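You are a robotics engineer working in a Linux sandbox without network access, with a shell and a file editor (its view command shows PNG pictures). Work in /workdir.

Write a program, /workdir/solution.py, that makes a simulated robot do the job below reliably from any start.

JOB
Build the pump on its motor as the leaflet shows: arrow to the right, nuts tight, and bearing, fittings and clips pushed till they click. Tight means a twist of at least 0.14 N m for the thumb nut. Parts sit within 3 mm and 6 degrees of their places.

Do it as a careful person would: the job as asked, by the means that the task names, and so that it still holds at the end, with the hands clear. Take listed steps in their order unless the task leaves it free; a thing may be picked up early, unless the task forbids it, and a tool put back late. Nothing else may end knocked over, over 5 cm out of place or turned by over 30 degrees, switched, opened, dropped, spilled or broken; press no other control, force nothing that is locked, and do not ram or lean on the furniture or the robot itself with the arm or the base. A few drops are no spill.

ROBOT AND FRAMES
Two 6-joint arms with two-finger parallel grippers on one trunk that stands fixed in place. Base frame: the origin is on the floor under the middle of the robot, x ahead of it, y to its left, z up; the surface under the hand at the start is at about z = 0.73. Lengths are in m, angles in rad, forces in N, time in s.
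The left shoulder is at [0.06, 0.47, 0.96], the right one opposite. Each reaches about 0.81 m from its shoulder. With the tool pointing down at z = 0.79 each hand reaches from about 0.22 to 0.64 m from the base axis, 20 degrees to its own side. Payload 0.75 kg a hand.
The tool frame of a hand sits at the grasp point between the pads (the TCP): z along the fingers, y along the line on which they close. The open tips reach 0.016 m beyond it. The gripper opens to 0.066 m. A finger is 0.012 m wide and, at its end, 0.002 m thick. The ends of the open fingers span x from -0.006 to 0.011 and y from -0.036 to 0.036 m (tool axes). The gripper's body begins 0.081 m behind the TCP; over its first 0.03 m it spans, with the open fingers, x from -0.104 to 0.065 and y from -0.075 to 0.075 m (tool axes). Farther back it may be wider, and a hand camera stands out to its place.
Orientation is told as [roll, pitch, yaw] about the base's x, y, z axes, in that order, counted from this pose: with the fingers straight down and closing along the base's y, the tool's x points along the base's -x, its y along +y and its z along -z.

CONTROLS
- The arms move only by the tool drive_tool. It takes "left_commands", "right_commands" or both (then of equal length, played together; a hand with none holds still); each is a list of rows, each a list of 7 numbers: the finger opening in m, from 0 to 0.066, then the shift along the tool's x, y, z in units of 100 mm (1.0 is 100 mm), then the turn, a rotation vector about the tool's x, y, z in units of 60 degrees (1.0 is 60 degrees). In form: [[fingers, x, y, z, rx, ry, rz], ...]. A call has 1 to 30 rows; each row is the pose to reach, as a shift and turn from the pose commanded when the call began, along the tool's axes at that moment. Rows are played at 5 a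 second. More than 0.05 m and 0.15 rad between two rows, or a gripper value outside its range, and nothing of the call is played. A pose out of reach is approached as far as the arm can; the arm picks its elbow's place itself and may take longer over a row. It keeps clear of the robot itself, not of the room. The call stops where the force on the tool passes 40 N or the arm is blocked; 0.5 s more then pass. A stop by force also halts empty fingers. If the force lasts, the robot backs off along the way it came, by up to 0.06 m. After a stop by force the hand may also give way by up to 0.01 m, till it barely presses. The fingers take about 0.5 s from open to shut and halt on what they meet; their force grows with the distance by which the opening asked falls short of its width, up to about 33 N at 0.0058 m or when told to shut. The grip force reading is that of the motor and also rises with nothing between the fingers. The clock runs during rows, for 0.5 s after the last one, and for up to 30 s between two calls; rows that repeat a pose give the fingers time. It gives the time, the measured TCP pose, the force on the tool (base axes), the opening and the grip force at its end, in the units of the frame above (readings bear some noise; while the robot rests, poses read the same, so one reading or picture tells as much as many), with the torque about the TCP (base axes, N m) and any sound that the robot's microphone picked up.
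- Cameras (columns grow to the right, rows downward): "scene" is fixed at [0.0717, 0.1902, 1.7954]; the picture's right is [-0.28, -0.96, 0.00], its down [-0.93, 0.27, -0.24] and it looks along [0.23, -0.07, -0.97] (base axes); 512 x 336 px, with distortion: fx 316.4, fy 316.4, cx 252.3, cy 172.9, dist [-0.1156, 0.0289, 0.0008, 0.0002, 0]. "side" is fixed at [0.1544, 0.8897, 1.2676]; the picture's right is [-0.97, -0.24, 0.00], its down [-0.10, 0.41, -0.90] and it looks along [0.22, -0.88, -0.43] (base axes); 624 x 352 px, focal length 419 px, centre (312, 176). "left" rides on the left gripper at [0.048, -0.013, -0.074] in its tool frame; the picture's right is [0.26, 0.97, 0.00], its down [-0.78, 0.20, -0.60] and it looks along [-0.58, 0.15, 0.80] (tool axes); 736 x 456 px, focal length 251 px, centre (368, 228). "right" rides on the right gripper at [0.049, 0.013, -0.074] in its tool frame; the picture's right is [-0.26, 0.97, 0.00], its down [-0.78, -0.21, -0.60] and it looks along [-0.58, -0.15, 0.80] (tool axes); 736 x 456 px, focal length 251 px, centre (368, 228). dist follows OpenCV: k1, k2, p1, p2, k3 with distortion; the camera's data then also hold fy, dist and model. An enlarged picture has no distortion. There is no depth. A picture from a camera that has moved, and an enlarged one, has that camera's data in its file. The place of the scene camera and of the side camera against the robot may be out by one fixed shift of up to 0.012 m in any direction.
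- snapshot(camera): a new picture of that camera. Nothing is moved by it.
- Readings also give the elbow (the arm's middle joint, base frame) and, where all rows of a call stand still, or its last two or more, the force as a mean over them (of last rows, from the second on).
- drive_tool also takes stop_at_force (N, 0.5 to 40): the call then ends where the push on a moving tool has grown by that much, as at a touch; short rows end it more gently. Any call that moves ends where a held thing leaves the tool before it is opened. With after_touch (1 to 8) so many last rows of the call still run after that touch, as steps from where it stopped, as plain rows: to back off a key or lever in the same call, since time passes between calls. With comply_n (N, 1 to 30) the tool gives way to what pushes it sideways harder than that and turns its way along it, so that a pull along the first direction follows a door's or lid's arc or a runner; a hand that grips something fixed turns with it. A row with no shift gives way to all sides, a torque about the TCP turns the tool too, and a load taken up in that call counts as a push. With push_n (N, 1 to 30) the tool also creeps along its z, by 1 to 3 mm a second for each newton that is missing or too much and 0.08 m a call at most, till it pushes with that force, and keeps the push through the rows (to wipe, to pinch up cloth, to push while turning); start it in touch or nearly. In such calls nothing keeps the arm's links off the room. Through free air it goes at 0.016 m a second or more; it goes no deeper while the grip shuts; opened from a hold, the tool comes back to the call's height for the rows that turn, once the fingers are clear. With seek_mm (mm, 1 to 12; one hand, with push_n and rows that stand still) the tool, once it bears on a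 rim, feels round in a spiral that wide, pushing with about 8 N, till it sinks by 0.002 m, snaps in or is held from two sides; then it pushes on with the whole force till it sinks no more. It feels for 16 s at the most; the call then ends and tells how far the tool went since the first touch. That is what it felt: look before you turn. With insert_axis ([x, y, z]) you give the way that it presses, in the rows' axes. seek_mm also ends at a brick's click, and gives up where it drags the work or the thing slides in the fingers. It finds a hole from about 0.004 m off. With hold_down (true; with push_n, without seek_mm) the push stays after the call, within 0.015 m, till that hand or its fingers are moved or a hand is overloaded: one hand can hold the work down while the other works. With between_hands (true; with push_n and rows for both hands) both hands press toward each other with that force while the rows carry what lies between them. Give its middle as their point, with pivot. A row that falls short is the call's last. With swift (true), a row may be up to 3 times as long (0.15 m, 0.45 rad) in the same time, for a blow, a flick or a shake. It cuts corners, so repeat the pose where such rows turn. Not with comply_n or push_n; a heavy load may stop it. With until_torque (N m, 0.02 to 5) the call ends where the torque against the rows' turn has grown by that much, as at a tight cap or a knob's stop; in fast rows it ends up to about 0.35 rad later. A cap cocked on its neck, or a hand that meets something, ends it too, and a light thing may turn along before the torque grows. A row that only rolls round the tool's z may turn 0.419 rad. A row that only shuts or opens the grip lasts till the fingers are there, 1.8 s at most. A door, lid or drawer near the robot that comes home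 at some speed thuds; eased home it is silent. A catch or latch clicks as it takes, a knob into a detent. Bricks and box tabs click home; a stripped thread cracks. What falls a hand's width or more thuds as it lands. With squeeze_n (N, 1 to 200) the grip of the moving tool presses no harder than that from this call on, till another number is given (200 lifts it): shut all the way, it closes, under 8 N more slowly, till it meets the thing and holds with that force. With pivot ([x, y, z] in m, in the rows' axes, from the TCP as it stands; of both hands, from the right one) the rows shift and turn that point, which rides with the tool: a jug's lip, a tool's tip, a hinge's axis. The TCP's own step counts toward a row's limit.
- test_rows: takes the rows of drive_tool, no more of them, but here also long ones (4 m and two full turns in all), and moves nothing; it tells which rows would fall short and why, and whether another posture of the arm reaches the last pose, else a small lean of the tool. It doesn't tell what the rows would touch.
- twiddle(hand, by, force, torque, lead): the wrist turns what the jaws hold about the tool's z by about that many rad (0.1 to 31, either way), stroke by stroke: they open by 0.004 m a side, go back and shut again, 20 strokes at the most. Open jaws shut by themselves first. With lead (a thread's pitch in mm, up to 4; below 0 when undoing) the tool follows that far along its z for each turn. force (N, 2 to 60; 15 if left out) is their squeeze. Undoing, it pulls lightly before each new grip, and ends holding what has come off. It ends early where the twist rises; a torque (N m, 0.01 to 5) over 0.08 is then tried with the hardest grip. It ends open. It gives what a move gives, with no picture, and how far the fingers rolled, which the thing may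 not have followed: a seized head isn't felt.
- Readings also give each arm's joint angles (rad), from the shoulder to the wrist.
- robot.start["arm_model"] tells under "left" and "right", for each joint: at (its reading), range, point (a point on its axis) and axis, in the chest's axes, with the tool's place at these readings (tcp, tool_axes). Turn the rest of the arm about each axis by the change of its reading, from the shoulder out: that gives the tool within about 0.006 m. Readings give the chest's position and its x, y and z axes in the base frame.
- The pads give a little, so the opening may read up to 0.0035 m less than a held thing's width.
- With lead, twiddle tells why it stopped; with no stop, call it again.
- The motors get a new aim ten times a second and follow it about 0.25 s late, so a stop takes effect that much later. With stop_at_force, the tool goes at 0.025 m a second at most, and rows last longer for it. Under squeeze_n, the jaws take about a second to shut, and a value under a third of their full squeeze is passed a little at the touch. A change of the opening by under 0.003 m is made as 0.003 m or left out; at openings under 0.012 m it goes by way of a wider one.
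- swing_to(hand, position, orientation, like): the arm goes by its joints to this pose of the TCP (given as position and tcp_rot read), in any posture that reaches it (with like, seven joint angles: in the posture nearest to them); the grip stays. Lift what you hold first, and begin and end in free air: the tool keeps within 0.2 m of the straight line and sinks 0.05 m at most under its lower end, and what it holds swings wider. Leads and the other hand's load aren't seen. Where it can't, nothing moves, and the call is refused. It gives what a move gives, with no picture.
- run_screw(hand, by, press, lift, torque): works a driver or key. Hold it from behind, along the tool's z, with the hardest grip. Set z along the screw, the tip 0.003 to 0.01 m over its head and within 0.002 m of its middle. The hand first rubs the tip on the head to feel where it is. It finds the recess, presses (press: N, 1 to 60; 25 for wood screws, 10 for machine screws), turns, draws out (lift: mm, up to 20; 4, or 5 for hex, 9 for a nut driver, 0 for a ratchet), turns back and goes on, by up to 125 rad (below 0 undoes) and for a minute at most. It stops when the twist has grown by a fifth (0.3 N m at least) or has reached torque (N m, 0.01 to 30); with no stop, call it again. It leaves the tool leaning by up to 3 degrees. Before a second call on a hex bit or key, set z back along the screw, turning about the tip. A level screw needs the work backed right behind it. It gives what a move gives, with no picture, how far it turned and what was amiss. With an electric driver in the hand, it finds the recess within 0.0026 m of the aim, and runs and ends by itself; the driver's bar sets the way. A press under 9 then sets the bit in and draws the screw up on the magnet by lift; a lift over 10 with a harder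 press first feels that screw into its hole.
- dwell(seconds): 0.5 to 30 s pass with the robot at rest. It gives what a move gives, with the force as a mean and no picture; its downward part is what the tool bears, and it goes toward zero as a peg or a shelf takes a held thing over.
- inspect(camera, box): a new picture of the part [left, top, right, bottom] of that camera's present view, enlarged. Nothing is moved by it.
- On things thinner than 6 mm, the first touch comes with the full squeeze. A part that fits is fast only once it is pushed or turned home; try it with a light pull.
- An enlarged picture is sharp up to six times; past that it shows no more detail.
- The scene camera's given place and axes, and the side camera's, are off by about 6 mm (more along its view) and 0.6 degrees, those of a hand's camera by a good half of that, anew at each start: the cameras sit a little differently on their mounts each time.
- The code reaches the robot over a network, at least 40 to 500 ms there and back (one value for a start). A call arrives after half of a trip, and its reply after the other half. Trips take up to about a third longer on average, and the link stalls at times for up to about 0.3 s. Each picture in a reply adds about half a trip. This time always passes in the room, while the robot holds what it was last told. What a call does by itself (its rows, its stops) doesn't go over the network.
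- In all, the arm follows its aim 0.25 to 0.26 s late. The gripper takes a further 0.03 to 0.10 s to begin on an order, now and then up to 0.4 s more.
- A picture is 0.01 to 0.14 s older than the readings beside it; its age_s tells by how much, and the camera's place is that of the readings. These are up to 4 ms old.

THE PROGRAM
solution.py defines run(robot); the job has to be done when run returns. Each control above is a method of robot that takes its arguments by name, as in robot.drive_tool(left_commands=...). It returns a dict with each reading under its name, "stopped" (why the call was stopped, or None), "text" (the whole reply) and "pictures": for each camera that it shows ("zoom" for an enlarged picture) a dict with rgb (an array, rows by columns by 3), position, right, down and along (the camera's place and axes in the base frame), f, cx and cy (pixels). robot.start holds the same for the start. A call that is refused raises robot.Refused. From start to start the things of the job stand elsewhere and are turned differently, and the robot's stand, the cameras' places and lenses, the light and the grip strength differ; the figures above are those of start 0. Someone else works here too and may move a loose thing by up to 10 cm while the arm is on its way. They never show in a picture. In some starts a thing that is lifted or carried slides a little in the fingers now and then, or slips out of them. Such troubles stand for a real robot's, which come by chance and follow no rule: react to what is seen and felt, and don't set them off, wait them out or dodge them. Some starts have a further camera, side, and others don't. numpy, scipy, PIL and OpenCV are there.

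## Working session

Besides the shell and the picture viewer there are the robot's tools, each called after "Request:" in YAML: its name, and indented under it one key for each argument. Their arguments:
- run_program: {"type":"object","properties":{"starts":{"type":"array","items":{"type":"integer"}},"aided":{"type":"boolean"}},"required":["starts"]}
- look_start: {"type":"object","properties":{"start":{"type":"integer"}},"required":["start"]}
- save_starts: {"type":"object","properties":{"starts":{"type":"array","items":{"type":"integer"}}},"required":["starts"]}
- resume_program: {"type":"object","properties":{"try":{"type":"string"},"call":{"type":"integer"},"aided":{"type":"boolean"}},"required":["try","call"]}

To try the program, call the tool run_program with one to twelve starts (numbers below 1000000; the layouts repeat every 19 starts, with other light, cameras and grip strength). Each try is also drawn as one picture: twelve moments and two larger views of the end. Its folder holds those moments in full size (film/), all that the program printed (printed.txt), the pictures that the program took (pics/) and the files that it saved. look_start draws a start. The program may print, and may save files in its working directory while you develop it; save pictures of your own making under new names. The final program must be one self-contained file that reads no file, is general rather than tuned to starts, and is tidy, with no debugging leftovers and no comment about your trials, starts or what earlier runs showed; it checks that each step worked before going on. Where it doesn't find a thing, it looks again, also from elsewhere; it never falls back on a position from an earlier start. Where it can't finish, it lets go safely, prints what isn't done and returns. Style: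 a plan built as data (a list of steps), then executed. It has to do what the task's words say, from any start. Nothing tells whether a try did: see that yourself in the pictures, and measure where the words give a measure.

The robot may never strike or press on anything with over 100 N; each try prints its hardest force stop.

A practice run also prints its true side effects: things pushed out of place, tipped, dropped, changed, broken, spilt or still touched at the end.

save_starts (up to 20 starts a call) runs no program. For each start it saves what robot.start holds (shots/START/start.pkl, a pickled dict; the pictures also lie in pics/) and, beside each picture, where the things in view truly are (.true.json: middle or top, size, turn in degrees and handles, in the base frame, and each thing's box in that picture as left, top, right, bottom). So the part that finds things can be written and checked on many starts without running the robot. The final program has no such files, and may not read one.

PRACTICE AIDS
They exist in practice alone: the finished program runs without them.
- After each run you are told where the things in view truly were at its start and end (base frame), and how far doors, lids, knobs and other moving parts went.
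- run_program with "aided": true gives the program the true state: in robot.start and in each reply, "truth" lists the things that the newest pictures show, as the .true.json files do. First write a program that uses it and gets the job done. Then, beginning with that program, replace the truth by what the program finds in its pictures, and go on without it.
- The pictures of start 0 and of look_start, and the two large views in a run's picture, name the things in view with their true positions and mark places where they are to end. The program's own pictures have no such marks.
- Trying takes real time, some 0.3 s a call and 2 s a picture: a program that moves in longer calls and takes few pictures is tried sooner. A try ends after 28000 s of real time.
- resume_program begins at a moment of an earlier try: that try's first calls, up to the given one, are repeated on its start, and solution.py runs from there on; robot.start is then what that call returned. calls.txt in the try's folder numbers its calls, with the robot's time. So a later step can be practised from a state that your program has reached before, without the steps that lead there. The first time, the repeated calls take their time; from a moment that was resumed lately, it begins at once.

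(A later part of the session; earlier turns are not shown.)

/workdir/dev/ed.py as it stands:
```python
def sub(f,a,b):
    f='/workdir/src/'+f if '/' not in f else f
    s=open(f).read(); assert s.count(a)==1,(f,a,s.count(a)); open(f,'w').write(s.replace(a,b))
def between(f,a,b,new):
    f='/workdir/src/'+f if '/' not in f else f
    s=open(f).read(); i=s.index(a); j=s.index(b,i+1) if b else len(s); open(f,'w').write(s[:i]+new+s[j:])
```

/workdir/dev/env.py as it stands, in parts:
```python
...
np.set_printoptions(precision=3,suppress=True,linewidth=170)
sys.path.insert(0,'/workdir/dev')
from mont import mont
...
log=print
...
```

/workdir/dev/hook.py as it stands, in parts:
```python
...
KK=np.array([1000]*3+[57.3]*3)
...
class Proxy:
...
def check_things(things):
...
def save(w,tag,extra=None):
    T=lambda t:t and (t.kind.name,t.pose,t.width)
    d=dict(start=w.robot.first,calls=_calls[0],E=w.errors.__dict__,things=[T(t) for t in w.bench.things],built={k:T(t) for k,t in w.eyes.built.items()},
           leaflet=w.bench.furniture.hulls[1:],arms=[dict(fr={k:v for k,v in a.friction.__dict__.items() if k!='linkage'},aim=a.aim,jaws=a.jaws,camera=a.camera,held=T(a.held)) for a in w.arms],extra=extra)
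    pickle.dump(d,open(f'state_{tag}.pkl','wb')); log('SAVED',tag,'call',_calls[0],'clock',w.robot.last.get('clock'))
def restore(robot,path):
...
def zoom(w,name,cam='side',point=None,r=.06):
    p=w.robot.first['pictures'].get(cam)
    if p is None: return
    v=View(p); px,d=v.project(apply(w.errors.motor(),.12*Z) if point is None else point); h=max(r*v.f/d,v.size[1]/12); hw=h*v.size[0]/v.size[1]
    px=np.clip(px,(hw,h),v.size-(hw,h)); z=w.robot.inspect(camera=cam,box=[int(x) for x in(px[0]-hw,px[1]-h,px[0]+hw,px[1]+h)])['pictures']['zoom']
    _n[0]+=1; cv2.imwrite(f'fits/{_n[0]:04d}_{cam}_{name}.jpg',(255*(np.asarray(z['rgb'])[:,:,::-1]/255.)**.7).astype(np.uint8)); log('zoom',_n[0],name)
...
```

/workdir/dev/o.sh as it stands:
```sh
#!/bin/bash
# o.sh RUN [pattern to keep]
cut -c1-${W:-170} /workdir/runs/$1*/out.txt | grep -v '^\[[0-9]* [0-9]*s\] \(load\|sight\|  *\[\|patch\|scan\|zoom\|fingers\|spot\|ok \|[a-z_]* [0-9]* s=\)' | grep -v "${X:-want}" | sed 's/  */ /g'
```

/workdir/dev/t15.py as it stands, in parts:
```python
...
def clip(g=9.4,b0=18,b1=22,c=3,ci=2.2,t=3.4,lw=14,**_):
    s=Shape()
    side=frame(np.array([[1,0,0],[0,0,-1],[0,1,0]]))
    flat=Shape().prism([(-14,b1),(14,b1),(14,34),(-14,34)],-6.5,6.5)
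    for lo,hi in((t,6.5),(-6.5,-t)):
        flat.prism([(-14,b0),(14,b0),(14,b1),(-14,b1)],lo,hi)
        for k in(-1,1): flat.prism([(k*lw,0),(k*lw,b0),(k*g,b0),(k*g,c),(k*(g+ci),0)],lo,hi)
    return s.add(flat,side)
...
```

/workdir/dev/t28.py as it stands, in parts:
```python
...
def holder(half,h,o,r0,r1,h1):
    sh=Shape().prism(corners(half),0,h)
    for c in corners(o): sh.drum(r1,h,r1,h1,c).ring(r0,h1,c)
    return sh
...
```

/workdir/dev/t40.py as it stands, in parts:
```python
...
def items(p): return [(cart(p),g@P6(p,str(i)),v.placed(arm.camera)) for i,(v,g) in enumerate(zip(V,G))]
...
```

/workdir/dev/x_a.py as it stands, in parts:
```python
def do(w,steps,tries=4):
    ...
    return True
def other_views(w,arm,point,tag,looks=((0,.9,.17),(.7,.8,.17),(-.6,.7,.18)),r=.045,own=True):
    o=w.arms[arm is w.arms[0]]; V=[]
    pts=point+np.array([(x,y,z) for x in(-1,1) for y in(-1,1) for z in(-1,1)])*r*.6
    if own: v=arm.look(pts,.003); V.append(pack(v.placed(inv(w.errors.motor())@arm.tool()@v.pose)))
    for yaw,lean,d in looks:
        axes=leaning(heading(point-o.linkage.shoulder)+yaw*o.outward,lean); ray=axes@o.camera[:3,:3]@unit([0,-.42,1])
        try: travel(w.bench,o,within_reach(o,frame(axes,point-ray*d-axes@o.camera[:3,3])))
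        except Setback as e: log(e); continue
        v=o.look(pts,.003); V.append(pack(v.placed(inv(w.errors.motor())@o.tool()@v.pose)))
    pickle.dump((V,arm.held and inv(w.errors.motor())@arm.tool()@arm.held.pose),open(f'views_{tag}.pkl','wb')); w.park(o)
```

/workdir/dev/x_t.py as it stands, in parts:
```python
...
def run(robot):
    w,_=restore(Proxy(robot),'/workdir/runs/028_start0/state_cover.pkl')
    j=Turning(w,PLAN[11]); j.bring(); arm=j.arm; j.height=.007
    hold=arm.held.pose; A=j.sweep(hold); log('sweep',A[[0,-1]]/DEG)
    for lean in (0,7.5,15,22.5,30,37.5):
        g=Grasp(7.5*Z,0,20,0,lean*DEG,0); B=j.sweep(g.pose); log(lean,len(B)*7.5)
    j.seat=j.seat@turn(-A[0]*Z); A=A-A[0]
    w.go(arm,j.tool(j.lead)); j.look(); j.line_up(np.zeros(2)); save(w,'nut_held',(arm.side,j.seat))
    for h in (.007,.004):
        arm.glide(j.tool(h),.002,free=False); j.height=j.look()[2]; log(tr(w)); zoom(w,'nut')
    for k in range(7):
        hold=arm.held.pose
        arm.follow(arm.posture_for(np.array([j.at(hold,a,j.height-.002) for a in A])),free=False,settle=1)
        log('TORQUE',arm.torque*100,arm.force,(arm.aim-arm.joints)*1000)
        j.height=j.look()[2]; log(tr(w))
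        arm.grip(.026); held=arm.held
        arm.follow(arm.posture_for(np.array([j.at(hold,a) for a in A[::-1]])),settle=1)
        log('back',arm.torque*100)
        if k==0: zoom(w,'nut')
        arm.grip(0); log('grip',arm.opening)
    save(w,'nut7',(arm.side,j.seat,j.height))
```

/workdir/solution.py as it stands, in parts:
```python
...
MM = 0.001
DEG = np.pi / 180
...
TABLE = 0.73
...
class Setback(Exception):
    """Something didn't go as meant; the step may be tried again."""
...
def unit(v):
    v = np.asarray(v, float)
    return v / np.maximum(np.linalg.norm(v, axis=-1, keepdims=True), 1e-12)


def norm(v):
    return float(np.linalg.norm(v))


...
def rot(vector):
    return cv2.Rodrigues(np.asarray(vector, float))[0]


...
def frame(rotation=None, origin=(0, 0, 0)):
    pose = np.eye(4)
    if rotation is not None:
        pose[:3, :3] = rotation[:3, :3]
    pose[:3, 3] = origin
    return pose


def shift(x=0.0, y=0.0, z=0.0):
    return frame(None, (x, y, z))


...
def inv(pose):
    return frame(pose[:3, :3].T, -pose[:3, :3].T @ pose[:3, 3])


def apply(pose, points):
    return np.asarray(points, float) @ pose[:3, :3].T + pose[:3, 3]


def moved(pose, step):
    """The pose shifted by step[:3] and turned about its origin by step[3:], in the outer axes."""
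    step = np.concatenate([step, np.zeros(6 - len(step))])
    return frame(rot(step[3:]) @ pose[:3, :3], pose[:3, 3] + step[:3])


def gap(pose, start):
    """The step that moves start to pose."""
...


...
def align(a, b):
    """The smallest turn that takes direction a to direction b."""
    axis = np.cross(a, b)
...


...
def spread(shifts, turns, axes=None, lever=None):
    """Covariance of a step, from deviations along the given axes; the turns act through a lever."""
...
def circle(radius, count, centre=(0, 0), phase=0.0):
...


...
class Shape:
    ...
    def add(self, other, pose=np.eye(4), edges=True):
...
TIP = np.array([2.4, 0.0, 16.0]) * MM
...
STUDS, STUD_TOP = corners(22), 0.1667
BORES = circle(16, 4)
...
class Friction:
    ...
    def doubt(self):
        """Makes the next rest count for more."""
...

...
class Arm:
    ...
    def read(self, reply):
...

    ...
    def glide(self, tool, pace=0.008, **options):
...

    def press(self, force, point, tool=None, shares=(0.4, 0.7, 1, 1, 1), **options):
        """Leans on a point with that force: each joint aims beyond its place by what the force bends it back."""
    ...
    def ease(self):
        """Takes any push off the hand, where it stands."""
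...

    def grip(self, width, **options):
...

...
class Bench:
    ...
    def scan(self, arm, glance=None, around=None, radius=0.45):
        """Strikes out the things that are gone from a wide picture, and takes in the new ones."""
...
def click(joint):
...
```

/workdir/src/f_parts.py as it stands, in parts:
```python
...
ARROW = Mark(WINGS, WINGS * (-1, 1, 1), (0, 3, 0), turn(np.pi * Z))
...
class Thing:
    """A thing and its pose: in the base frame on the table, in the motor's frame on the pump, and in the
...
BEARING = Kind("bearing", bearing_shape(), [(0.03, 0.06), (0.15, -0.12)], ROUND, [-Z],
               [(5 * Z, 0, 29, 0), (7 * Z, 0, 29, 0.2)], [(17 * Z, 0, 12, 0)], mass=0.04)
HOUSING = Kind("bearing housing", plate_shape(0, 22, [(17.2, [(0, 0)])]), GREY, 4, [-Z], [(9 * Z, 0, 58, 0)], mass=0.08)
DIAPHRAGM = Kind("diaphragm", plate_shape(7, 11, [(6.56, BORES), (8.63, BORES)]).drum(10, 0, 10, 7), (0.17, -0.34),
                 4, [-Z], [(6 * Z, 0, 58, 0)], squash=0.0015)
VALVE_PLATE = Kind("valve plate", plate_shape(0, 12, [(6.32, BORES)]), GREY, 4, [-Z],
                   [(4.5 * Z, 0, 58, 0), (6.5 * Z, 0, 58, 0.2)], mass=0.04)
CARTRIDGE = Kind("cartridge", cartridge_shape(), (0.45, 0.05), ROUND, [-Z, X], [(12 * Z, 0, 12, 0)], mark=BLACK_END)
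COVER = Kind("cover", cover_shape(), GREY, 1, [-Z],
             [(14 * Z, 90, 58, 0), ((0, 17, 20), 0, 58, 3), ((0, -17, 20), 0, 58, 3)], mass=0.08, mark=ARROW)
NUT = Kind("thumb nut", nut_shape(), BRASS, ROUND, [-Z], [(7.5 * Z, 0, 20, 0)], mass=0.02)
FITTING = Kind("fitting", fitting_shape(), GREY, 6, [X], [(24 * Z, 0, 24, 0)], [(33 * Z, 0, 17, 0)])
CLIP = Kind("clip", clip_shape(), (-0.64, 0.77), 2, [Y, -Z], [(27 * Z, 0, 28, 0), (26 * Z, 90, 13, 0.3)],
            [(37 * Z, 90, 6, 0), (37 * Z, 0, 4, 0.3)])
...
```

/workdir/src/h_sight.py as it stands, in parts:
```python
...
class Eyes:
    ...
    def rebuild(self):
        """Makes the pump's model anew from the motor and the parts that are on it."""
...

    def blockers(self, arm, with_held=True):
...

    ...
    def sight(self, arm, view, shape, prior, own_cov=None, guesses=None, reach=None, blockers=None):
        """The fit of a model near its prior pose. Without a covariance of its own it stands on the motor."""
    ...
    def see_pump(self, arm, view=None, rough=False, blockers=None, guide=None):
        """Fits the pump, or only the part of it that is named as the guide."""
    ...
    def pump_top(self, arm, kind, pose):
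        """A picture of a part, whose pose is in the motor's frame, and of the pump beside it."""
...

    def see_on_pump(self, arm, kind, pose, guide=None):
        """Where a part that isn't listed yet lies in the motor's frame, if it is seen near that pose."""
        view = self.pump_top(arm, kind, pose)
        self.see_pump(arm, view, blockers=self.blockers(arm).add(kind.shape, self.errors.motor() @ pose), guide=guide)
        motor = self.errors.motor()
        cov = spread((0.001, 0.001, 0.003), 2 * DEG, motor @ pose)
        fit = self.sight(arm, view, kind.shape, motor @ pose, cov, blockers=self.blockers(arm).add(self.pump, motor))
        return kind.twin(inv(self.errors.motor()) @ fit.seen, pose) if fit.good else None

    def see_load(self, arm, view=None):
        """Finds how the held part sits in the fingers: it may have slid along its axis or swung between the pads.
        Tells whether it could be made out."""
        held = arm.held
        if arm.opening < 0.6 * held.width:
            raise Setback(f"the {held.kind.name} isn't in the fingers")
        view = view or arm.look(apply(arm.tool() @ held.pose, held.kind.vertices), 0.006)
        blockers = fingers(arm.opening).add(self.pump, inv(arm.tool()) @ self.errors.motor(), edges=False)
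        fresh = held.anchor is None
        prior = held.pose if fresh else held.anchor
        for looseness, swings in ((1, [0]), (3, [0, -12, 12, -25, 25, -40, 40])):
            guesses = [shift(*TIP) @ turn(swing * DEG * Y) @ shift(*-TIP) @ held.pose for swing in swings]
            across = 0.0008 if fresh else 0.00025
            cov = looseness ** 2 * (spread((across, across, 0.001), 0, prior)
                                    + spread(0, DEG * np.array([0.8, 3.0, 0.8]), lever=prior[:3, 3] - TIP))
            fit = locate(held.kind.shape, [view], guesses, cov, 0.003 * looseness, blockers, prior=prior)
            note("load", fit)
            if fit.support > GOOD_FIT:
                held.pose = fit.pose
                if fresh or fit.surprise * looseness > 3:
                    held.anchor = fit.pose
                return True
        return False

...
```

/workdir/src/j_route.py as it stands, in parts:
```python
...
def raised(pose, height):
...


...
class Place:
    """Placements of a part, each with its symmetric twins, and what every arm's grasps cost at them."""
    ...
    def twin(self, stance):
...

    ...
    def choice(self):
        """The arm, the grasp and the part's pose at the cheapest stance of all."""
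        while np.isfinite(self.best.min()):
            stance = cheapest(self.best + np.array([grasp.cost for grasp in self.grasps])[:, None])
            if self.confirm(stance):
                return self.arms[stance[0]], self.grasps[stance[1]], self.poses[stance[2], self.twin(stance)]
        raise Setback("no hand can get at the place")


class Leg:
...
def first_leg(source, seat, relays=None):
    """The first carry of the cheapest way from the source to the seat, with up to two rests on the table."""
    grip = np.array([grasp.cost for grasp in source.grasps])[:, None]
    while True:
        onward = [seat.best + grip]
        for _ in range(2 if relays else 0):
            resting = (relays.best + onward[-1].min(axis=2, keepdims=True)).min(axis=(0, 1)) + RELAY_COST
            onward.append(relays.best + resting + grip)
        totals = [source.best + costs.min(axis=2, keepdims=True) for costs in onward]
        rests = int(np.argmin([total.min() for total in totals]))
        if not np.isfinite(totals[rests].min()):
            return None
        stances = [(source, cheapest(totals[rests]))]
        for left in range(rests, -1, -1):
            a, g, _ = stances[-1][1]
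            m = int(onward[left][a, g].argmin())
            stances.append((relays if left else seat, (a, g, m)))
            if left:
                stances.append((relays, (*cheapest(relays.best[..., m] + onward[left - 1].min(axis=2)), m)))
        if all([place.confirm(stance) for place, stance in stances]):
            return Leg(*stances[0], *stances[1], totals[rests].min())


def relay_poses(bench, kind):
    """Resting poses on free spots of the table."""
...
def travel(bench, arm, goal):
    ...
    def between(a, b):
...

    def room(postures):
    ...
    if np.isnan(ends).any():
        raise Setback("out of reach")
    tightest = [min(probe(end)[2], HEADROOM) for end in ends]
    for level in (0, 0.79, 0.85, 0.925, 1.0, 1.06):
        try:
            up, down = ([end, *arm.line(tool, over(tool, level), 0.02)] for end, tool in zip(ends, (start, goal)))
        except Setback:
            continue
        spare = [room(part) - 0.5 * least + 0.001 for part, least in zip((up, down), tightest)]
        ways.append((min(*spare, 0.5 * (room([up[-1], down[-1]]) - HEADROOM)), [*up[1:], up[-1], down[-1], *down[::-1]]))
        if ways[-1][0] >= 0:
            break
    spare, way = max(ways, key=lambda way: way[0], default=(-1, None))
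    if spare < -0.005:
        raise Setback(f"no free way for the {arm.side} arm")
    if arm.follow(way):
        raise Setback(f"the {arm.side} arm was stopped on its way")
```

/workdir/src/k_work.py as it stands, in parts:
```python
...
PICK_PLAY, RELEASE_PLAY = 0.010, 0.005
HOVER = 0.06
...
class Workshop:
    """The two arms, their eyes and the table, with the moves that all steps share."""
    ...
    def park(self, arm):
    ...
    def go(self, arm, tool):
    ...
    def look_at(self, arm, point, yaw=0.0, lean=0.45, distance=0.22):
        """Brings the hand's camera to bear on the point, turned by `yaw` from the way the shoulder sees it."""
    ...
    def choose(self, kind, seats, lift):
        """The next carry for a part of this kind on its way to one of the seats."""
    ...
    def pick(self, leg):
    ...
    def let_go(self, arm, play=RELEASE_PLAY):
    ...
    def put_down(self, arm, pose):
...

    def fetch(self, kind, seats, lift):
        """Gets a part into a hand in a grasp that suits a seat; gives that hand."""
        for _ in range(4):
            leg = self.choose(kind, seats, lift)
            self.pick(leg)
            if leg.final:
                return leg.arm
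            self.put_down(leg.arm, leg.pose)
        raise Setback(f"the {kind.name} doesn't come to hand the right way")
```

```bash
cd /workdir && python3 - <<'E'
import sys; sys.path.insert(0,'dev')
from ed import *
sub('j_route.py','room(part) - 0.5 * least + 0.001','room(part) - min(least, 0.5 * least) + 0.001')
sub('j_route.py','''        """The arm, the grasp and the part's pose at the cheapest stance of all."""''','''        """The arm, the grasp and the part's pose at the cheapest stance of all, if there is one."""''')
sub('j_route.py','''        raise Setback("no hand can get at the place")
''','''        return None
''')
between('h_sight.py','    def see_on_pump','    def see_load','''    def list_part(self, name, part):
        """Puts a part into the pump's model, or with None takes it out."""
        self.built = {key: p for key, p in {**self.built, name: part}.items() if p}
        self.rebuild()

    def see_built(self, arm, name, guide=None):
        """Where a listed part lies in the motor's frame, if it is seen near its place."""
        part = self.built[name]
        kind, view = part.kind, self.pump_top(arm, part.kind, part.pose)
        self.list_part(name, None)
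        self.see_pump(arm, view, False, self.blockers(arm).add(kind.shape, self.errors.motor() @ part.pose), guide)
        motor = self.errors.motor()
        cov = spread((0.001, 0.001, 0.003), 2 * DEG, motor @ part.pose)
        fit = self.sight(arm, view, kind.shape, motor @ part.pose, cov, blockers=self.blockers(arm).add(self.pump, motor))
        self.list_part(name, part)
        return kind.twin(inv(self.errors.motor()) @ fit.seen, part.pose) if fit.good else None

''')
between('k_work.py','    def fetch',None,'''    def holder(self):
        return next((arm for arm in self.arms if arm.held), None)

    def stance(self, arm, poses, lift, play):
        """The best of the poses for the held part, turned as suits the hand; None if none will do."""
        choice = Place(self.bench, [arm], arm.held.kind, poses, lift, play, grasps=[arm.held]).choice()
        return None if choice is None else choice[2]

    def set_aside(self, arm):
        pose = self.stance(arm, relay_poses(self.bench, arm.held.kind), HOVER * Z, PICK_PLAY)
        if pose is None:
            raise Setback(f"the {arm.held.kind.name} can't be put down")
        self.put_down(arm, pose)

    def fetch(self, kind, seat, lift):
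        """Gets a part into a hand in a grasp that suits the seat; gives that hand, and the seat as it suits it."""
        for _ in range(5):
            if not self.holder():
                leg = self.choose(kind, [seat], lift)
                self.pick(leg)
                if not leg.final:
                    self.put_down(leg.arm, leg.pose)
                    continue
            arm = self.holder()
            pose = self.stance(arm, [seat], lift, RELEASE_PLAY)
            if pose is not None:
                return arm, pose
            self.set_aside(arm)
        raise Setback(f"the {kind.name} doesn't come to hand the right way")

    def regain(self):
        """After a setback: takes any push off the hands, and looks below one that has lost its part."""
        for arm in self.arms:
            arm.ease()
            if arm.held and arm.opening < 0.6 * arm.held.width:
                self.let_go(arm)
                self.look_at(arm, np.append(arm.tool()[:2, 3], TABLE), lean=0.1, distance=0.33)
                self.bench.scan(arm)

    def persist(self, action, remedy=None, attempts=8):
        """Repeats the action till it goes through."""
        for attempt in range(attempts):
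            try:
                if attempt:
                    (remedy or self.regain)()
                return action()
            except (Setback, self.robot.Refused) as trouble:
                last = trouble
                setback(self, trouble)
        raise Setback(str(last))

    def stand_down(self):
        """Puts down what a hand still holds and takes both hands out of the way."""
        if self.holder():
            self.set_aside(self.holder())
        for arm in self.arms:
            self.park(arm)
''')
sub('f_parts.py','[(9 * Z, 0, 58, 0)], mass=0.08)','[(9 * Z, 0, 58, 0)],\n               [(25 * Z, 0, 44, 0)], mass=0.08)')
sub('f_parts.py','[(6 * Z, 0, 58, 0)], squash','[(6 * Z, 0, 58, 0)], [(14 * Z, 45, 10, 0)], squash')
sub('f_parts.py','(6.5 * Z, 0, 58, 0.2)], mass','(6.5 * Z, 0, 58, 0.2)], [(15 * Z, 45, 10, 0)], mass')
sub('f_parts.py','[(12 * Z, 0, 12, 0)], mark','[(12 * Z, 0, 12, 0)],\n                 [(21 * Z, 0, 2, 0)], mark')
sub('f_parts.py','0, 58, 3)], mass=0.08, mark=ARROW)','0, 58, 3)],\n             [(33 * Z, 0, 10, 0), (33 * Z, 90, 10, 0)], mass=0.08, mark=ARROW)')
E
cat > src/l_join.py <<'E'
# ---------------------------------------------------------------- joining parts

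CHECK_LOOKS = [(0, 0.6, 0.17), (0.7, 0.5, 0.17), (-0.7, 0.5, 0.17)]


class Step:
    """A part of the pump: how it is joined, its seat on its parent, and over what length it slides in and with
    what play (all in mm)."""

    def __init__(self, name, kind, joint, parent, seat, entry, play, axes=None):
        self.name, self.kind, self.joint, self.parent = name, kind, joint, parent
        self.seat, self.entry, self.play = frame(axes, np.multiply(seat, MM)), entry * MM, play * MM


class Joint:
    """The work on a part that is laid into its seat. Poses are in the motor's frame; every part goes in against
    its own z."""

    def __init__(self, shop, step):
        self.shop, self.eyes, self.step, self.kind = shop, shop.eyes, step, step.kind
        self.seat = self.place = (self.eyes.built[step.parent].pose if step.parent else np.eye(4)) @ step.seat
        self.lead = max(step.entry + 0.015, (STUD_TOP + 0.01 - self.seat[2, 3]) * self.seat[2, 2])
        self.arm, self.inside = None, False

    def world(self, distance=0.0, aside=(0, 0)):
        """The part's pose so far before its seat, in the base frame."""
        return self.shop.errors.motor() @ self.seat @ shift(*aside, distance)

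    def tool(self, distance, aside=(0, 0)):
        return self.world(distance, aside) @ inv(self.arm.held.pose)

    def miss(self):
        """The step from the seat to the held part, in the seat's axes."""
        return gap(self.kind.twin(inv(self.world()) @ self.arm.tool() @ self.arm.held.pose, np.eye(4)), np.eye(4))

    def look(self):
        """Sees the held part and the pump in one picture; gives the miss."""
        arm = self.arm
        view = self.eyes.pump_top(arm, self.kind, inv(self.shop.errors.motor()) @ arm.tool() @ arm.held.pose)
        if not self.eyes.see_load(arm, view) and not self.inside:
            raise Setback(f"the {self.step.name} can't be made out in the fingers")
        self.eyes.see_pump(arm, view, guide=self.step.parent)
        log("   J", (self.miss() * KK).round(1), "F", arm.force.round())
        return self.miss()

    def work(self):
        """Goes through the step, from wherever it has got to."""
        if not self.inside:
            self.bring()
            self.enter()
        if self.arm.held:
            self.drive()
            self.release()
        self.finish()

    def recover(self):
        arm = self.shop.holder()
        if arm and self.inside:
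            if arm.opening < 0.6 * arm.held.width:
                self.release()
        else:
            self.shop.regain()
            if arm and arm is self.arm and arm.held and norm(self.miss()[:3]) < self.lead - 0.005:
                arm.glide(self.tool(self.lead), 0.005, free=False)

    def fetch(self):
        self.arm, pose = self.shop.fetch(self.kind, self.world(), self.world()[:3, 2] * self.lead)
        self.seat = self.kind.twin(self.place, inv(self.shop.errors.motor()) @ pose)

    def bring(self):
        """Takes the part to where its way in begins, turned as suits the hand."""
        self.fetch()
        self.shop.go(self.arm, self.tool(self.lead))
        for _ in range(4):
            if norm(self.look()[:2]) < 0.003:
                return
            self.arm.glide(self.tool(self.lead))
        raise Setback(f"the {self.step.name} can't be held over its place")

    def line_up(self, aside):
        for _ in range(4):
            self.arm.friction.doubt()
            self.arm.glide(self.tool(self.step.entry + 0.005, aside), 0.006)
            miss = self.look()
            if norm(miss[:2] - aside) < 1.3 * self.step.play and norm(miss[3:]) < self.step.play / self.kind.radius:
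                return

    def enter(self, depth=0.003):
        """Tries the part in its seat's mouth, against the last miss and a little to one side, till it goes in."""
        step, trim = self.step, np.zeros(2)
        for aside in [np.zeros(2)] * 3 + list(circle(1.2 * step.play, 5)[[0, 2, 4, 1, 3]]):
            self.line_up(aside)
            for beyond in (0.002, 0.005):
                self.arm.glide(self.tool(step.entry - depth - beyond, aside + trim), 0.003, free=False)
                miss = self.look()
                if miss[2] < step.entry - depth:
                    self.inside = True
                    return
            self.sound(miss[2] - step.entry)
            trim = np.clip(trim + 0.6 * (aside - miss[:2]), -0.003, 0.003)
        raise Setback(f"the {step.name} doesn't go in")

    def sound(self, height):
        """The part stands on the seat's rim, which tells how far from the camera it truly is."""
        arm, held = self.arm, self.arm.held
        ray = unit(held.pose[:3, 3] - arm.camera[:3, 3])
        slope = ray @ held.pose[:3, 2]
        if abs(height) < 0.0025:
            held.pose = held.anchor = moved(held.pose, -0.7 * height * slope / (slope ** 2 + 0.1) * ray)

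    def lean(self, force):
        self.arm.press(-force * self.world()[:3, 2], (self.arm.tool() @ self.arm.held.pose)[:3, 3])

    def drive(self):
        """Slides the part on to its seat."""
        if self.miss()[2] > 0.02:
            self.arm.glide(self.tool(0.011), 0.006, free=False)
            self.look()
        self.arm.glide(self.tool(-0.001), 0.003, free=False)
        for force in (3, 6):
            if self.look()[2] < 0.0015:
                break
            self.lean(force)

    def release(self):
        arm = self.arm
        arm.ease()
        self.shop.let_go(arm)
        self.eyes.list_part(self.step.name, Thing(self.kind, self.place))
        arm.glide(raised(arm.tool(), 0.03))

    def check(self):
        """Lists the part where it is seen, from elsewhere if need be; gives its distance from the seat."""
        name = self.step.name
        for look in (None, *CHECK_LOOKS):
            if look:
                self.shop.look_at(self.arm, self.world()[:3, 3], *look)
            seen = self.eyes.see_built(self.arm, name, self.step.parent)
            if seen is not None:
                miss = gap(inv(self.place) @ seen, np.eye(4))
                log("   CHECK", name, miss * KK)
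                step = (*np.clip(miss[:2], -0.0008, 0.0008), miss[2] * (miss[2] > 0.0015), 0, 0, miss[5])
                self.eyes.list_part(name, Thing(self.kind, self.place @ moved(np.eye(4), step)))
                return miss[2]
        self.eyes.list_part(name, None)
        self.inside = False
        raise Setback(f"the {name} isn't seen in its place")

    def push(self, forces, done=lambda: False):
        """Pushes the part on with the fingertips, harder and harder."""
        shop, motor = self.shop, self.shop.errors.motor
        choice = Place(shop.bench, shop.arms, self.kind, [motor() @ self.eyes.built[self.step.name].pose],
                       0.02 * self.world()[:3, 2], 0, grasps=self.kind.pushes).choice()
        if choice is None:
            raise Setback(f"no hand can push the {self.step.name}")
        arm, grasp, pose = choice[0], choice[1], inv(motor()) @ choice[2]
        self.arm = arm
        log("   PUSH", arm.side, grasp.lean / DEG, grasp.width)

        def tool(distance):
            return motor() @ pose @ shift(z=distance) @ inv(grasp.pose)
        shop.go(arm, tool(self.lead))
        arm.grip(grasp.width)
        for distance in (0.003, 0.001, 0.001, 0.001):
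            self.eyes.see_pump(arm, self.eyes.pump_top(arm, self.kind, pose), guide=self.step.parent)
            miss = apply(inv(motor() @ pose) @ arm.tool(), grasp.tip) - apply(inv(grasp.pose), grasp.tip)
            log("   tip", miss * 1000)
            if norm(miss[:2]) < 0.0012 and miss[2] < 0.006:
                break
            arm.friction.doubt()
            arm.glide(tool(distance), 0.006)
        arm.glide(tool(-0.005), 0.002, free=False)
        for force in forces:
            arm.press(-force * self.world()[:3, 2], apply(arm.tool(), grasp.tip))
            log("   pushed", force, arm.force, apply(inv(motor() @ pose) @ arm.tool(), grasp.tip) * 1000)
            if done() or arm.reply["stopped"]:
                break
        arm.ease()
        arm.glide(tool(0.025))

    def finish(self):
        if self.check() > 0.002:
            self.push((4, 8))
            if self.check() > 0.0025:
                raise Setback(f"the {self.step.name} stands proud of its seat")


class Draping(Joint):
    """The fingertips reach below the soft sheet, so it is let go a little above its seat."""

    def drive(self):
        for _ in range(3):
            hold = self.arm.held.pose
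            short = max(0.007 - apply(inv(hold), TIP)[2] + 0.005 * abs(hold[0, 2]), 0) + 0.002
            self.arm.glide(self.tool(short), 0.005, free=False)
            if self.look()[2] < short + 0.002:
                break


class Clicking(Joint):
    """A part that is pushed till it is heard to click."""

    clicks = np.inf

    def heard(self):
        return sum(arm.clicks for arm in self.shop.arms)

    def clicked(self):
        return self.heard() > self.clicks

    def enter(self, depth=0.003):
        self.clicks = self.heard()
        super().enter(depth)

    def drive(self):
        self.arm.glide(self.tool(-0.001), 0.003, free=False)
        for force in (5, 10):
            if self.clicked():
                break
            self.look()
            self.lean(force)

    def finish(self):
        self.check()
        if not self.clicked():
            self.push((10, 16, 22, 28, 33), self.clicked)
            self.check()
        if not self.clicked():
            raise Setback(f"the {self.step.name} doesn't click")
E
cat > src/n_plan.py <<'E'
# ---------------------------------------------------------------- the plan

PLAN = [
    Step("bearing", BEARING, Clicking, None, (0, 0, 90), 11, 0.8),
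    Step("bearing housing", HOUSING, Joint, None, (0, 0, 90), 77, 1.1),
    Step("diaphragm", DIAPHRAGM, Draping, None, (0, 0, 105), 55, 1.1),
    Step("valve plate", VALVE_PLATE, Joint, None, (0, 0, 116), 51, 1.1),
    *(Step(f"cartridge {k + 1}", CARTRIDGE, Joint, "valve plate", (*bore, 4), 8, 0.9)
      for k, bore in enumerate(BORES[[0, 1, 3, 2]])),
    Step("cover", COVER, Joint, None, (0, 0, 128), 39, 1.1, rot(-90 * DEG * Z)),
    *(Step(f"thumb nut {k + 1}", NUT, Turning, None, (*stud, 158), 9, 0.8) for k, stud in enumerate(STUDS)),
    *(Step(f"fitting {k + 1}", FITTING, Clicking, "cover", (30 * s, 0, 15), 10, 0.7, align(Z, s * X))
      for k, s in enumerate((1, -1))),
    *(Step(f"clip {k + 1}", CLIP, Clicking, "cover", (40 * s, 0, 6), 13, 0.5, rot(90 * DEG * Z))
      for k, s in enumerate((1, -1))),
]


def run(robot):
    shop, waiting = Workshop(robot), list(PLAN)
    try:
        shop.persist(shop.calibrate)
        shop.persist(shop.survey)
        while waiting:
            joint = waiting[0].joint(shop, waiting[0])
            shop.persist(joint.work, joint.recover)
            print(f"Fitted: {waiting.pop(0).name}")
    except Setback as trouble:
        print(f"Stopped, as {trouble}. Not done: {', '.join(step.name for step in waiting)}")
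    try:
        shop.persist(shop.stand_down, attempts=3)
    except Setback as trouble:
        print(f"The hands aren't clear, as {trouble}")
E
cat >> dev/hook.py <<'E'
_sb=[0]
def setback(w,e):
    _sb[0]+=1; log('SETBACK',e)
    try: zoom(w,'setback'); save(w,f'setback{_sb[0]}')
    except Exception as x: log('nosave',x)
E
python3 - <<'E'
import sys; sys.path.insert(0,'/workdir/dev')
from ed import *
between('/workdir/dev/x_a.py','def do(','def other_views','''def do(w,steps,tries=6):
    for step in steps:
        log('STEP',step.name); j=step.joint(w,step)
        try: w.persist(j.work,j.recover,tries)
        except Setback as e: log('FAILED',e); return
        zoom(w,'done'); save(w,step.name.replace(' ','_'))
    return True
def begin(robot):
    w=Workshop(Proxy(robot)); w.persist(w.calibrate); w.persist(w.survey); check_things(w.bench.things); save(w,'survey'); return w
''')
s=open('/workdir/dev/x_t.py').read()
s=s.replace("    w,_=restore(Proxy(robot),'/workdir/runs/028_start0/state_cover.pkl')\n","    w=begin(robot)\n    if not do(w,PLAN[:9]): return\n").replace("j.bring(); arm","w.persist(j.bring); arm")
open('/workdir/dev/x_t.py','w').write(s)
s=open('/workdir/dev/env.py').read()
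open('/workdir/dev/env.py','w').write(s+"def setback(w,e): print('SETBACK',e)\n")
E
dev/build.sh hook.py x_a.py x_t.py; python3 -m pyflakes solution.py 2>/dev/null | head
```

```text
2152 solution.py
```

Request:
run_program:
  starts: [2,4]
  aided: true

```text
start 2: the program ran to its end; ended at 292 s after 177 calls; force stops 0; side effects: none; picture: runs/030_start2/film.png
truly, at the start (base frame, m): bearing housing middle [0.539, 0.272, 0.741], turned 15.0 degrees; pump diaphragm middle [0.596, 0.185, 0.735], turned -14.0 degrees; valve plate middle [0.334, 0.124, 0.736], turned 28.0 degrees; valve cartridge middle [0.302, 0.295, 0.739], turned -126.0 degrees; valve cartridge middle [0.383, 0.25, 0.739], turned 74.0 degrees; valve cartridge middle [0.637, 0.387, 0.739], turned 116.0 degrees; valve cartridge middle [0.612, 0.266, 0.739], turned -159.0 degrees; pump cover middle [0.449, -0.28, 0.745], turned 4.0 degrees; drive bearing middle [0.452, 0.323, 0.737], turned 17.0 degrees; thumb nut middle [0.336, 0.019, 0.737], turned 69.0 degrees; thumb nut middle [0.284, 0.038, 0.737], turned 15.0 degrees; thumb nut middle [0.503, -0.036, 0.737], turned 71.0 degrees; thumb nut middle [0.398, -0.041, 0.737], turned 16.0 degrees; port fitting middle [0.409, 0.529, 0.742], turned 108.0 degrees; port clip middle [0.569, -0.013, 0.737], turned -76.0 degrees; port fitting middle [0.335, -0.13, 0.742], turned 72.0 degrees
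truly, at the end (base frame, m): bearing housing middle [0.46, 0.15, 0.833], turned 0.0 degrees; pump diaphragm middle [0.596, 0.185, 0.735], turned -14.0 degrees; valve plate middle [0.334, 0.124, 0.736], turned 28.0 degrees; valve cartridge middle [0.302, 0.295, 0.739], turned -126.0 degrees; valve cartridge middle [0.383, 0.25, 0.739], turned 74.0 degrees; valve cartridge middle [0.637, 0.387, 0.739], turned 116.0 degrees; valve cartridge middle [0.612, 0.266, 0.739], turned -159.0 degrees; pump cover middle [0.449, -0.28, 0.745], turned 4.0 degrees; drive bearing middle [0.46, 0.15, 0.829], turned -136.0 degrees; thumb nut middle [0.336, 0.019, 0.737], turned 69.0 degrees; thumb nut middle [0.284, 0.038, 0.737], turned 15.0 degrees; thumb nut middle [0.503, -0.036, 0.737], turned 71.0 degrees; thumb nut middle [0.398, -0.041, 0.737], turned 16.0 degrees; port fitting middle [0.409, 0.529, 0.742], turned 108.0 degrees; port clip middle [0.569, -0.013, 0.737], turned -76.0 degrees; port fitting middle [0.335, -0.13, 0.742], turned 72.0 degrees

start 4: the program ran to its end; ended at 314 s after 168 calls; force stops 6, the hardest at 56 N; side effects: none; picture: runs/030_start4/film.png
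truly, at the start (base frame, m): bearing housing middle [0.342, -0.119, 0.741], turned 2.0 degrees; pump diaphragm middle [0.64, 0.094, 0.735], turned 116.0 degrees; valve plate middle [0.312, 0.301, 0.736], turned -9.0 degrees; valve cartridge middle [0.329, 0.112, 0.739], turned 136.0 degrees; valve cartridge middle [0.441, 0.159, 0.739], turned -33.0 degrees; valve cartridge middle [0.429, 0.127, 0.739], turned 125.0 degrees; valve cartridge middle [0.524, 0.309, 0.739], turned -94.0 degrees; pump cover middle [0.354, -0.006, 0.745], turned 90.0 degrees; drive bearing middle [0.419, 0.035, 0.737], turned 3.0 degrees; thumb nut middle [0.555, -0.116, 0.737], turned -78.0 degrees; thumb nut middle [0.473, -0.258, 0.737], turned -101.0 degrees; thumb nut middle [0.468, -0.112, 0.737], turned -173.0 degrees; thumb nut middle [0.6, -0.127, 0.737], turned -61.0 degrees; port fitting middle [0.385, 0.41, 0.742], turned 109.0 degrees; port clip middle [0.534, -0.193, 0.737], turned 86.0 degrees; port fitting middle [0.42, -0.183, 0.742], turned 119.0 degrees
truly, at the end (base frame, m): bearing housing middle [0.342, -0.119, 0.741], turned 2.0 degrees; pump diaphragm middle [0.64, 0.094, 0.735], turned 116.0 degrees; valve plate middle [0.312, 0.301, 0.736], turned -9.0 degrees; valve cartridge middle [0.329, 0.112, 0.739], turned 136.0 degrees; valve cartridge middle [0.441, 0.159, 0.739], turned -33.0 degrees; valve cartridge middle [0.429, 0.127, 0.739], turned 125.0 degrees; valve cartridge middle [0.524, 0.309, 0.739], turned -94.0 degrees; pump cover middle [0.354, -0.006, 0.745], turned 90.0 degrees; drive bearing middle [0.51, 0.0, 0.829], turned 67.0 degrees; thumb nut middle [0.555, -0.116, 0.737], turned -78.0 degrees; thumb nut middle [0.473, -0.258, 0.737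], turned -101.0 degrees; thumb nut middle [0.468, -0.112, 0.737], turned -173.0 degrees; thumb nut middle [0.6, -0.127, 0.737], turned -61.0 degrees; port fitting middle [0.385, 0.41, 0.742], turned 109.0 degrees; port clip middle [0.534, -0.193, 0.737], turned 86.0 degrees; port fitting middle [0.42, -0.183, 0.742], turned 119.0 degrees
```

```bash
cd /workdir; ls runs | tail -2; for r in $(ls runs | tail -2); do echo == $r; X=' J \|mark\|miss\|grip\|held\|tip' dev/o.sh $r | head -90; done
```

```text
030_start2
030_start4
== 030_start2
[45 72s] leaflet [683.01 195.95 -1. ] 93.61110615171492
[84 128s] gone cartridge [305.27 298.16 737.99]
[88 133s] WRONG valve cartridge cartridge [ 6.09 -7.89 -1.83] 0 90
[88 133s] EXTRA clip [ 249.42 -125.17 736.78]
[88 133s] EXTRA holder [393.51 413.33 736.02]
[88 133s] SAVED survey call 88 clock None
[88 133s] STEP bearing
[88 135s] LEG bearing left 38 True 1.44 [455.07 323.08 737.33] [460.84 145.92 822.86]
[94 145s] SETBACK the bearing isn't where it was
[95 147s] SAVED setback1 call 95 clock None
[100 158s] LEG bearing left 38 True 1.44 [405.84 283.73 737.33] [461.57 146. 821.97]
[131 219s] ROBOT drive_tool None [('heard', 'snap')]
[135 224s] CHECK bearing [ 0.23 0.14 0.51 0.05 -0.44 0. ]
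[136 225s] SAVED bearing call 136 clock None
[136 225s] STEP bearing housing
[136 225s] LEG bearing housing left 15 True 0.07 [542.42 264.95 740.55] [461.28 146.35 821.8 ]
[170 280s] CHECK bearing housing [ 0.27 -0.42 0.64 -0.15 0.36 0.3 ]
[171 281s] SAVED bearing_housing call 171 clock None
[171 281s] STEP diaphragm
[171 281s] SETBACK there is no way to take the diaphragm
[172 282s] SAVED setback2 call 172 clock None
[172 282s] SETBACK there is no way to take the diaphragm
[173 283s] SAVED setback3 call 173 clock None
[173 283s] SETBACK there is no way to take the diaphragm
[174 284s] SAVED setback4 call 174 clock None
[174 285s] SETBACK there is no way to take the diaphragm
[175 286s] SAVED setback5 call 175 clock None
[175 286s] SETBACK there is no way to take the diaphragm
[176 287s] SAVED setback6 call 176 clock None
[176 288s] SETBACK there is no way to take the diaphragm
[177 289s] SAVED setback7 call 177 clock None
[177 289s] FAILED there is no way to take the diaphragm
== 030_start4
[45 71s] leaflet [722.05 -44.16 3. ] 115.03509002365172
[86 130s] EXTRA holder [447.5 276.63 732.56]
[86 130s] EXTRA clip [ 460.17 -358.47 731.85]
[86 130s] SAVED survey call 86 clock None
[86 130s] STEP bearing
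[86 130s] LEG bearing left 38 True 1.42 [424.53 35.06 735.94] [515.08 0.8 822.44]
[115 182s] CHECK bearing [ 0.25 -0.47 1.68 -0.56 -0.41 0. ]
[115 182s] PUSH right 37.5 0.012
[128 203s] pushed 10 [ 4.1 3.92 11.01] [-0.08 2.03 13.86]
[129 205s] pushed 16 [ 6.88 7.2 17.27] [ 0.46 3.27 13.23]
[130 208s] pushed 22 [ 5.58 5.94 25.04] [ 0.32 5.32 12.97]
[131 210s] pushed 28 [ 8.45 8.93 28.27] [ 0.38 7.75 12.45]
[132 212s] pushed 33 [ 3.03 2.52 34.84] [-0.6 17.7 8.15]
[135 216s] CHECK bearing [ 0.48 0.24 1.82 0.3 -0.45 0. ]
[135 216s] SETBACK the bearing doesn't click
[136 218s] SAVED setback1 call 136 clock None
[137 219s] CHECK bearing [ 0.54 0.31 1.76 0.32 -0.47 -0. ]
[137 219s] PUSH right 37.5 0.012
[144 229s] pushed 10 [ 2.28 1.66 12.96] [ 1.15 2.62 13.39]
[145 231s] pushed 16 [ 5.79 5.49 15.82] [ 0.84 3.53 12.82]
[146 233s] ROBOT drive_tool None [('heard', 'snap')]
[146 233s] pushed 22 [ 6.79 7.4 23.2 ] [ 1.28 5.77 11.7 ]
[149 236s] CHECK bearing [ 0.08 0.05 0.75 0.23 -0.23 0. ]
[150 237s] SAVED bearing call 150 clock None
[150 237s] STEP bearing housing
[150 237s] LEG bearing housing right 38 True 0.7 [ 347.73 -116.97 740.52] [515.19 0.85 822.19]
[152 243s] ROBOT drive_tool stopped in row 5 (right hand): the force on the tool passed its limit at 49 N (the readings are from after the stop); the commanded pose is
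[152 243s] SETBACK the right arm was stopped on its way
[153 243s] SAVED setback2 call 153 clock None
[153 243s] LEG bearing housing right 38 True 0.7 [ 347.73 -116.97 740.52] [515.19 0.85 822.19]
[155 249s] ROBOT drive_tool stopped in row 3 (right hand): the force on the tool passed its limit at 48 N (the readings are from after the stop); the commanded pose is
[155 249s] SETBACK the right arm was stopped on its way
[156 249s] SAVED setback3 call 156 clock None
[156 249s] LEG bearing housing right 38 True 0.7 [ 347.73 -116.97 740.52] [515.19 0.85 822.19]
[158 255s] ROBOT drive_tool stopped in row 3 (right hand): the force on the tool passed its limit at 56 N (the readings are from after the stop); the commanded pose is
[158 255s] SETBACK the right arm was stopped on its way
[159 255s] SAVED setback4 call 159 clock None
[159 255s] LEG bearing housing right 38 True 0.7 [ 347.73 -116.97 740.52] [515.19 0.85 822.19]
[161 261s] ROBOT drive_tool stopped in row 3 (right hand): the force on the tool passed its limit at 48 N (the readings are from after the stop); the commanded pose is
[161 261s] SETBACK the right arm was stopped on its way
[162 261s] SAVED setback5 call 162 clock None
[162 261s] LEG bearing housing right 38 True 0.7 [ 347.73 -116.97 740.52] [515.19 0.85 822.19]
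[164 267s] ROBOT drive_tool stopped in row 3 (right hand): the force on the tool passed its limit at 54 N (the readings are from after the stop); the commanded pose is
[164 267s] SETBACK the right arm was stopped on its way
[165 268s] SAVED setback6 call 165 clock None
[165 268s] LEG bearing housing right 38 True 0.7 [ 347.73 -116.97 740.52] [515.19 0.85 822.19]
[167 274s] ROBOT drive_tool stopped in row 3 (right hand): the force on the tool passed its limit at 49 N (the readings are from after the stop); the commanded pose is
[167 274s] SETBACK the right arm was stopped on its way
[168 274s] SAVED setback7 call 168 clock None
[168 274s] FAILED the right arm was stopped on its way
```

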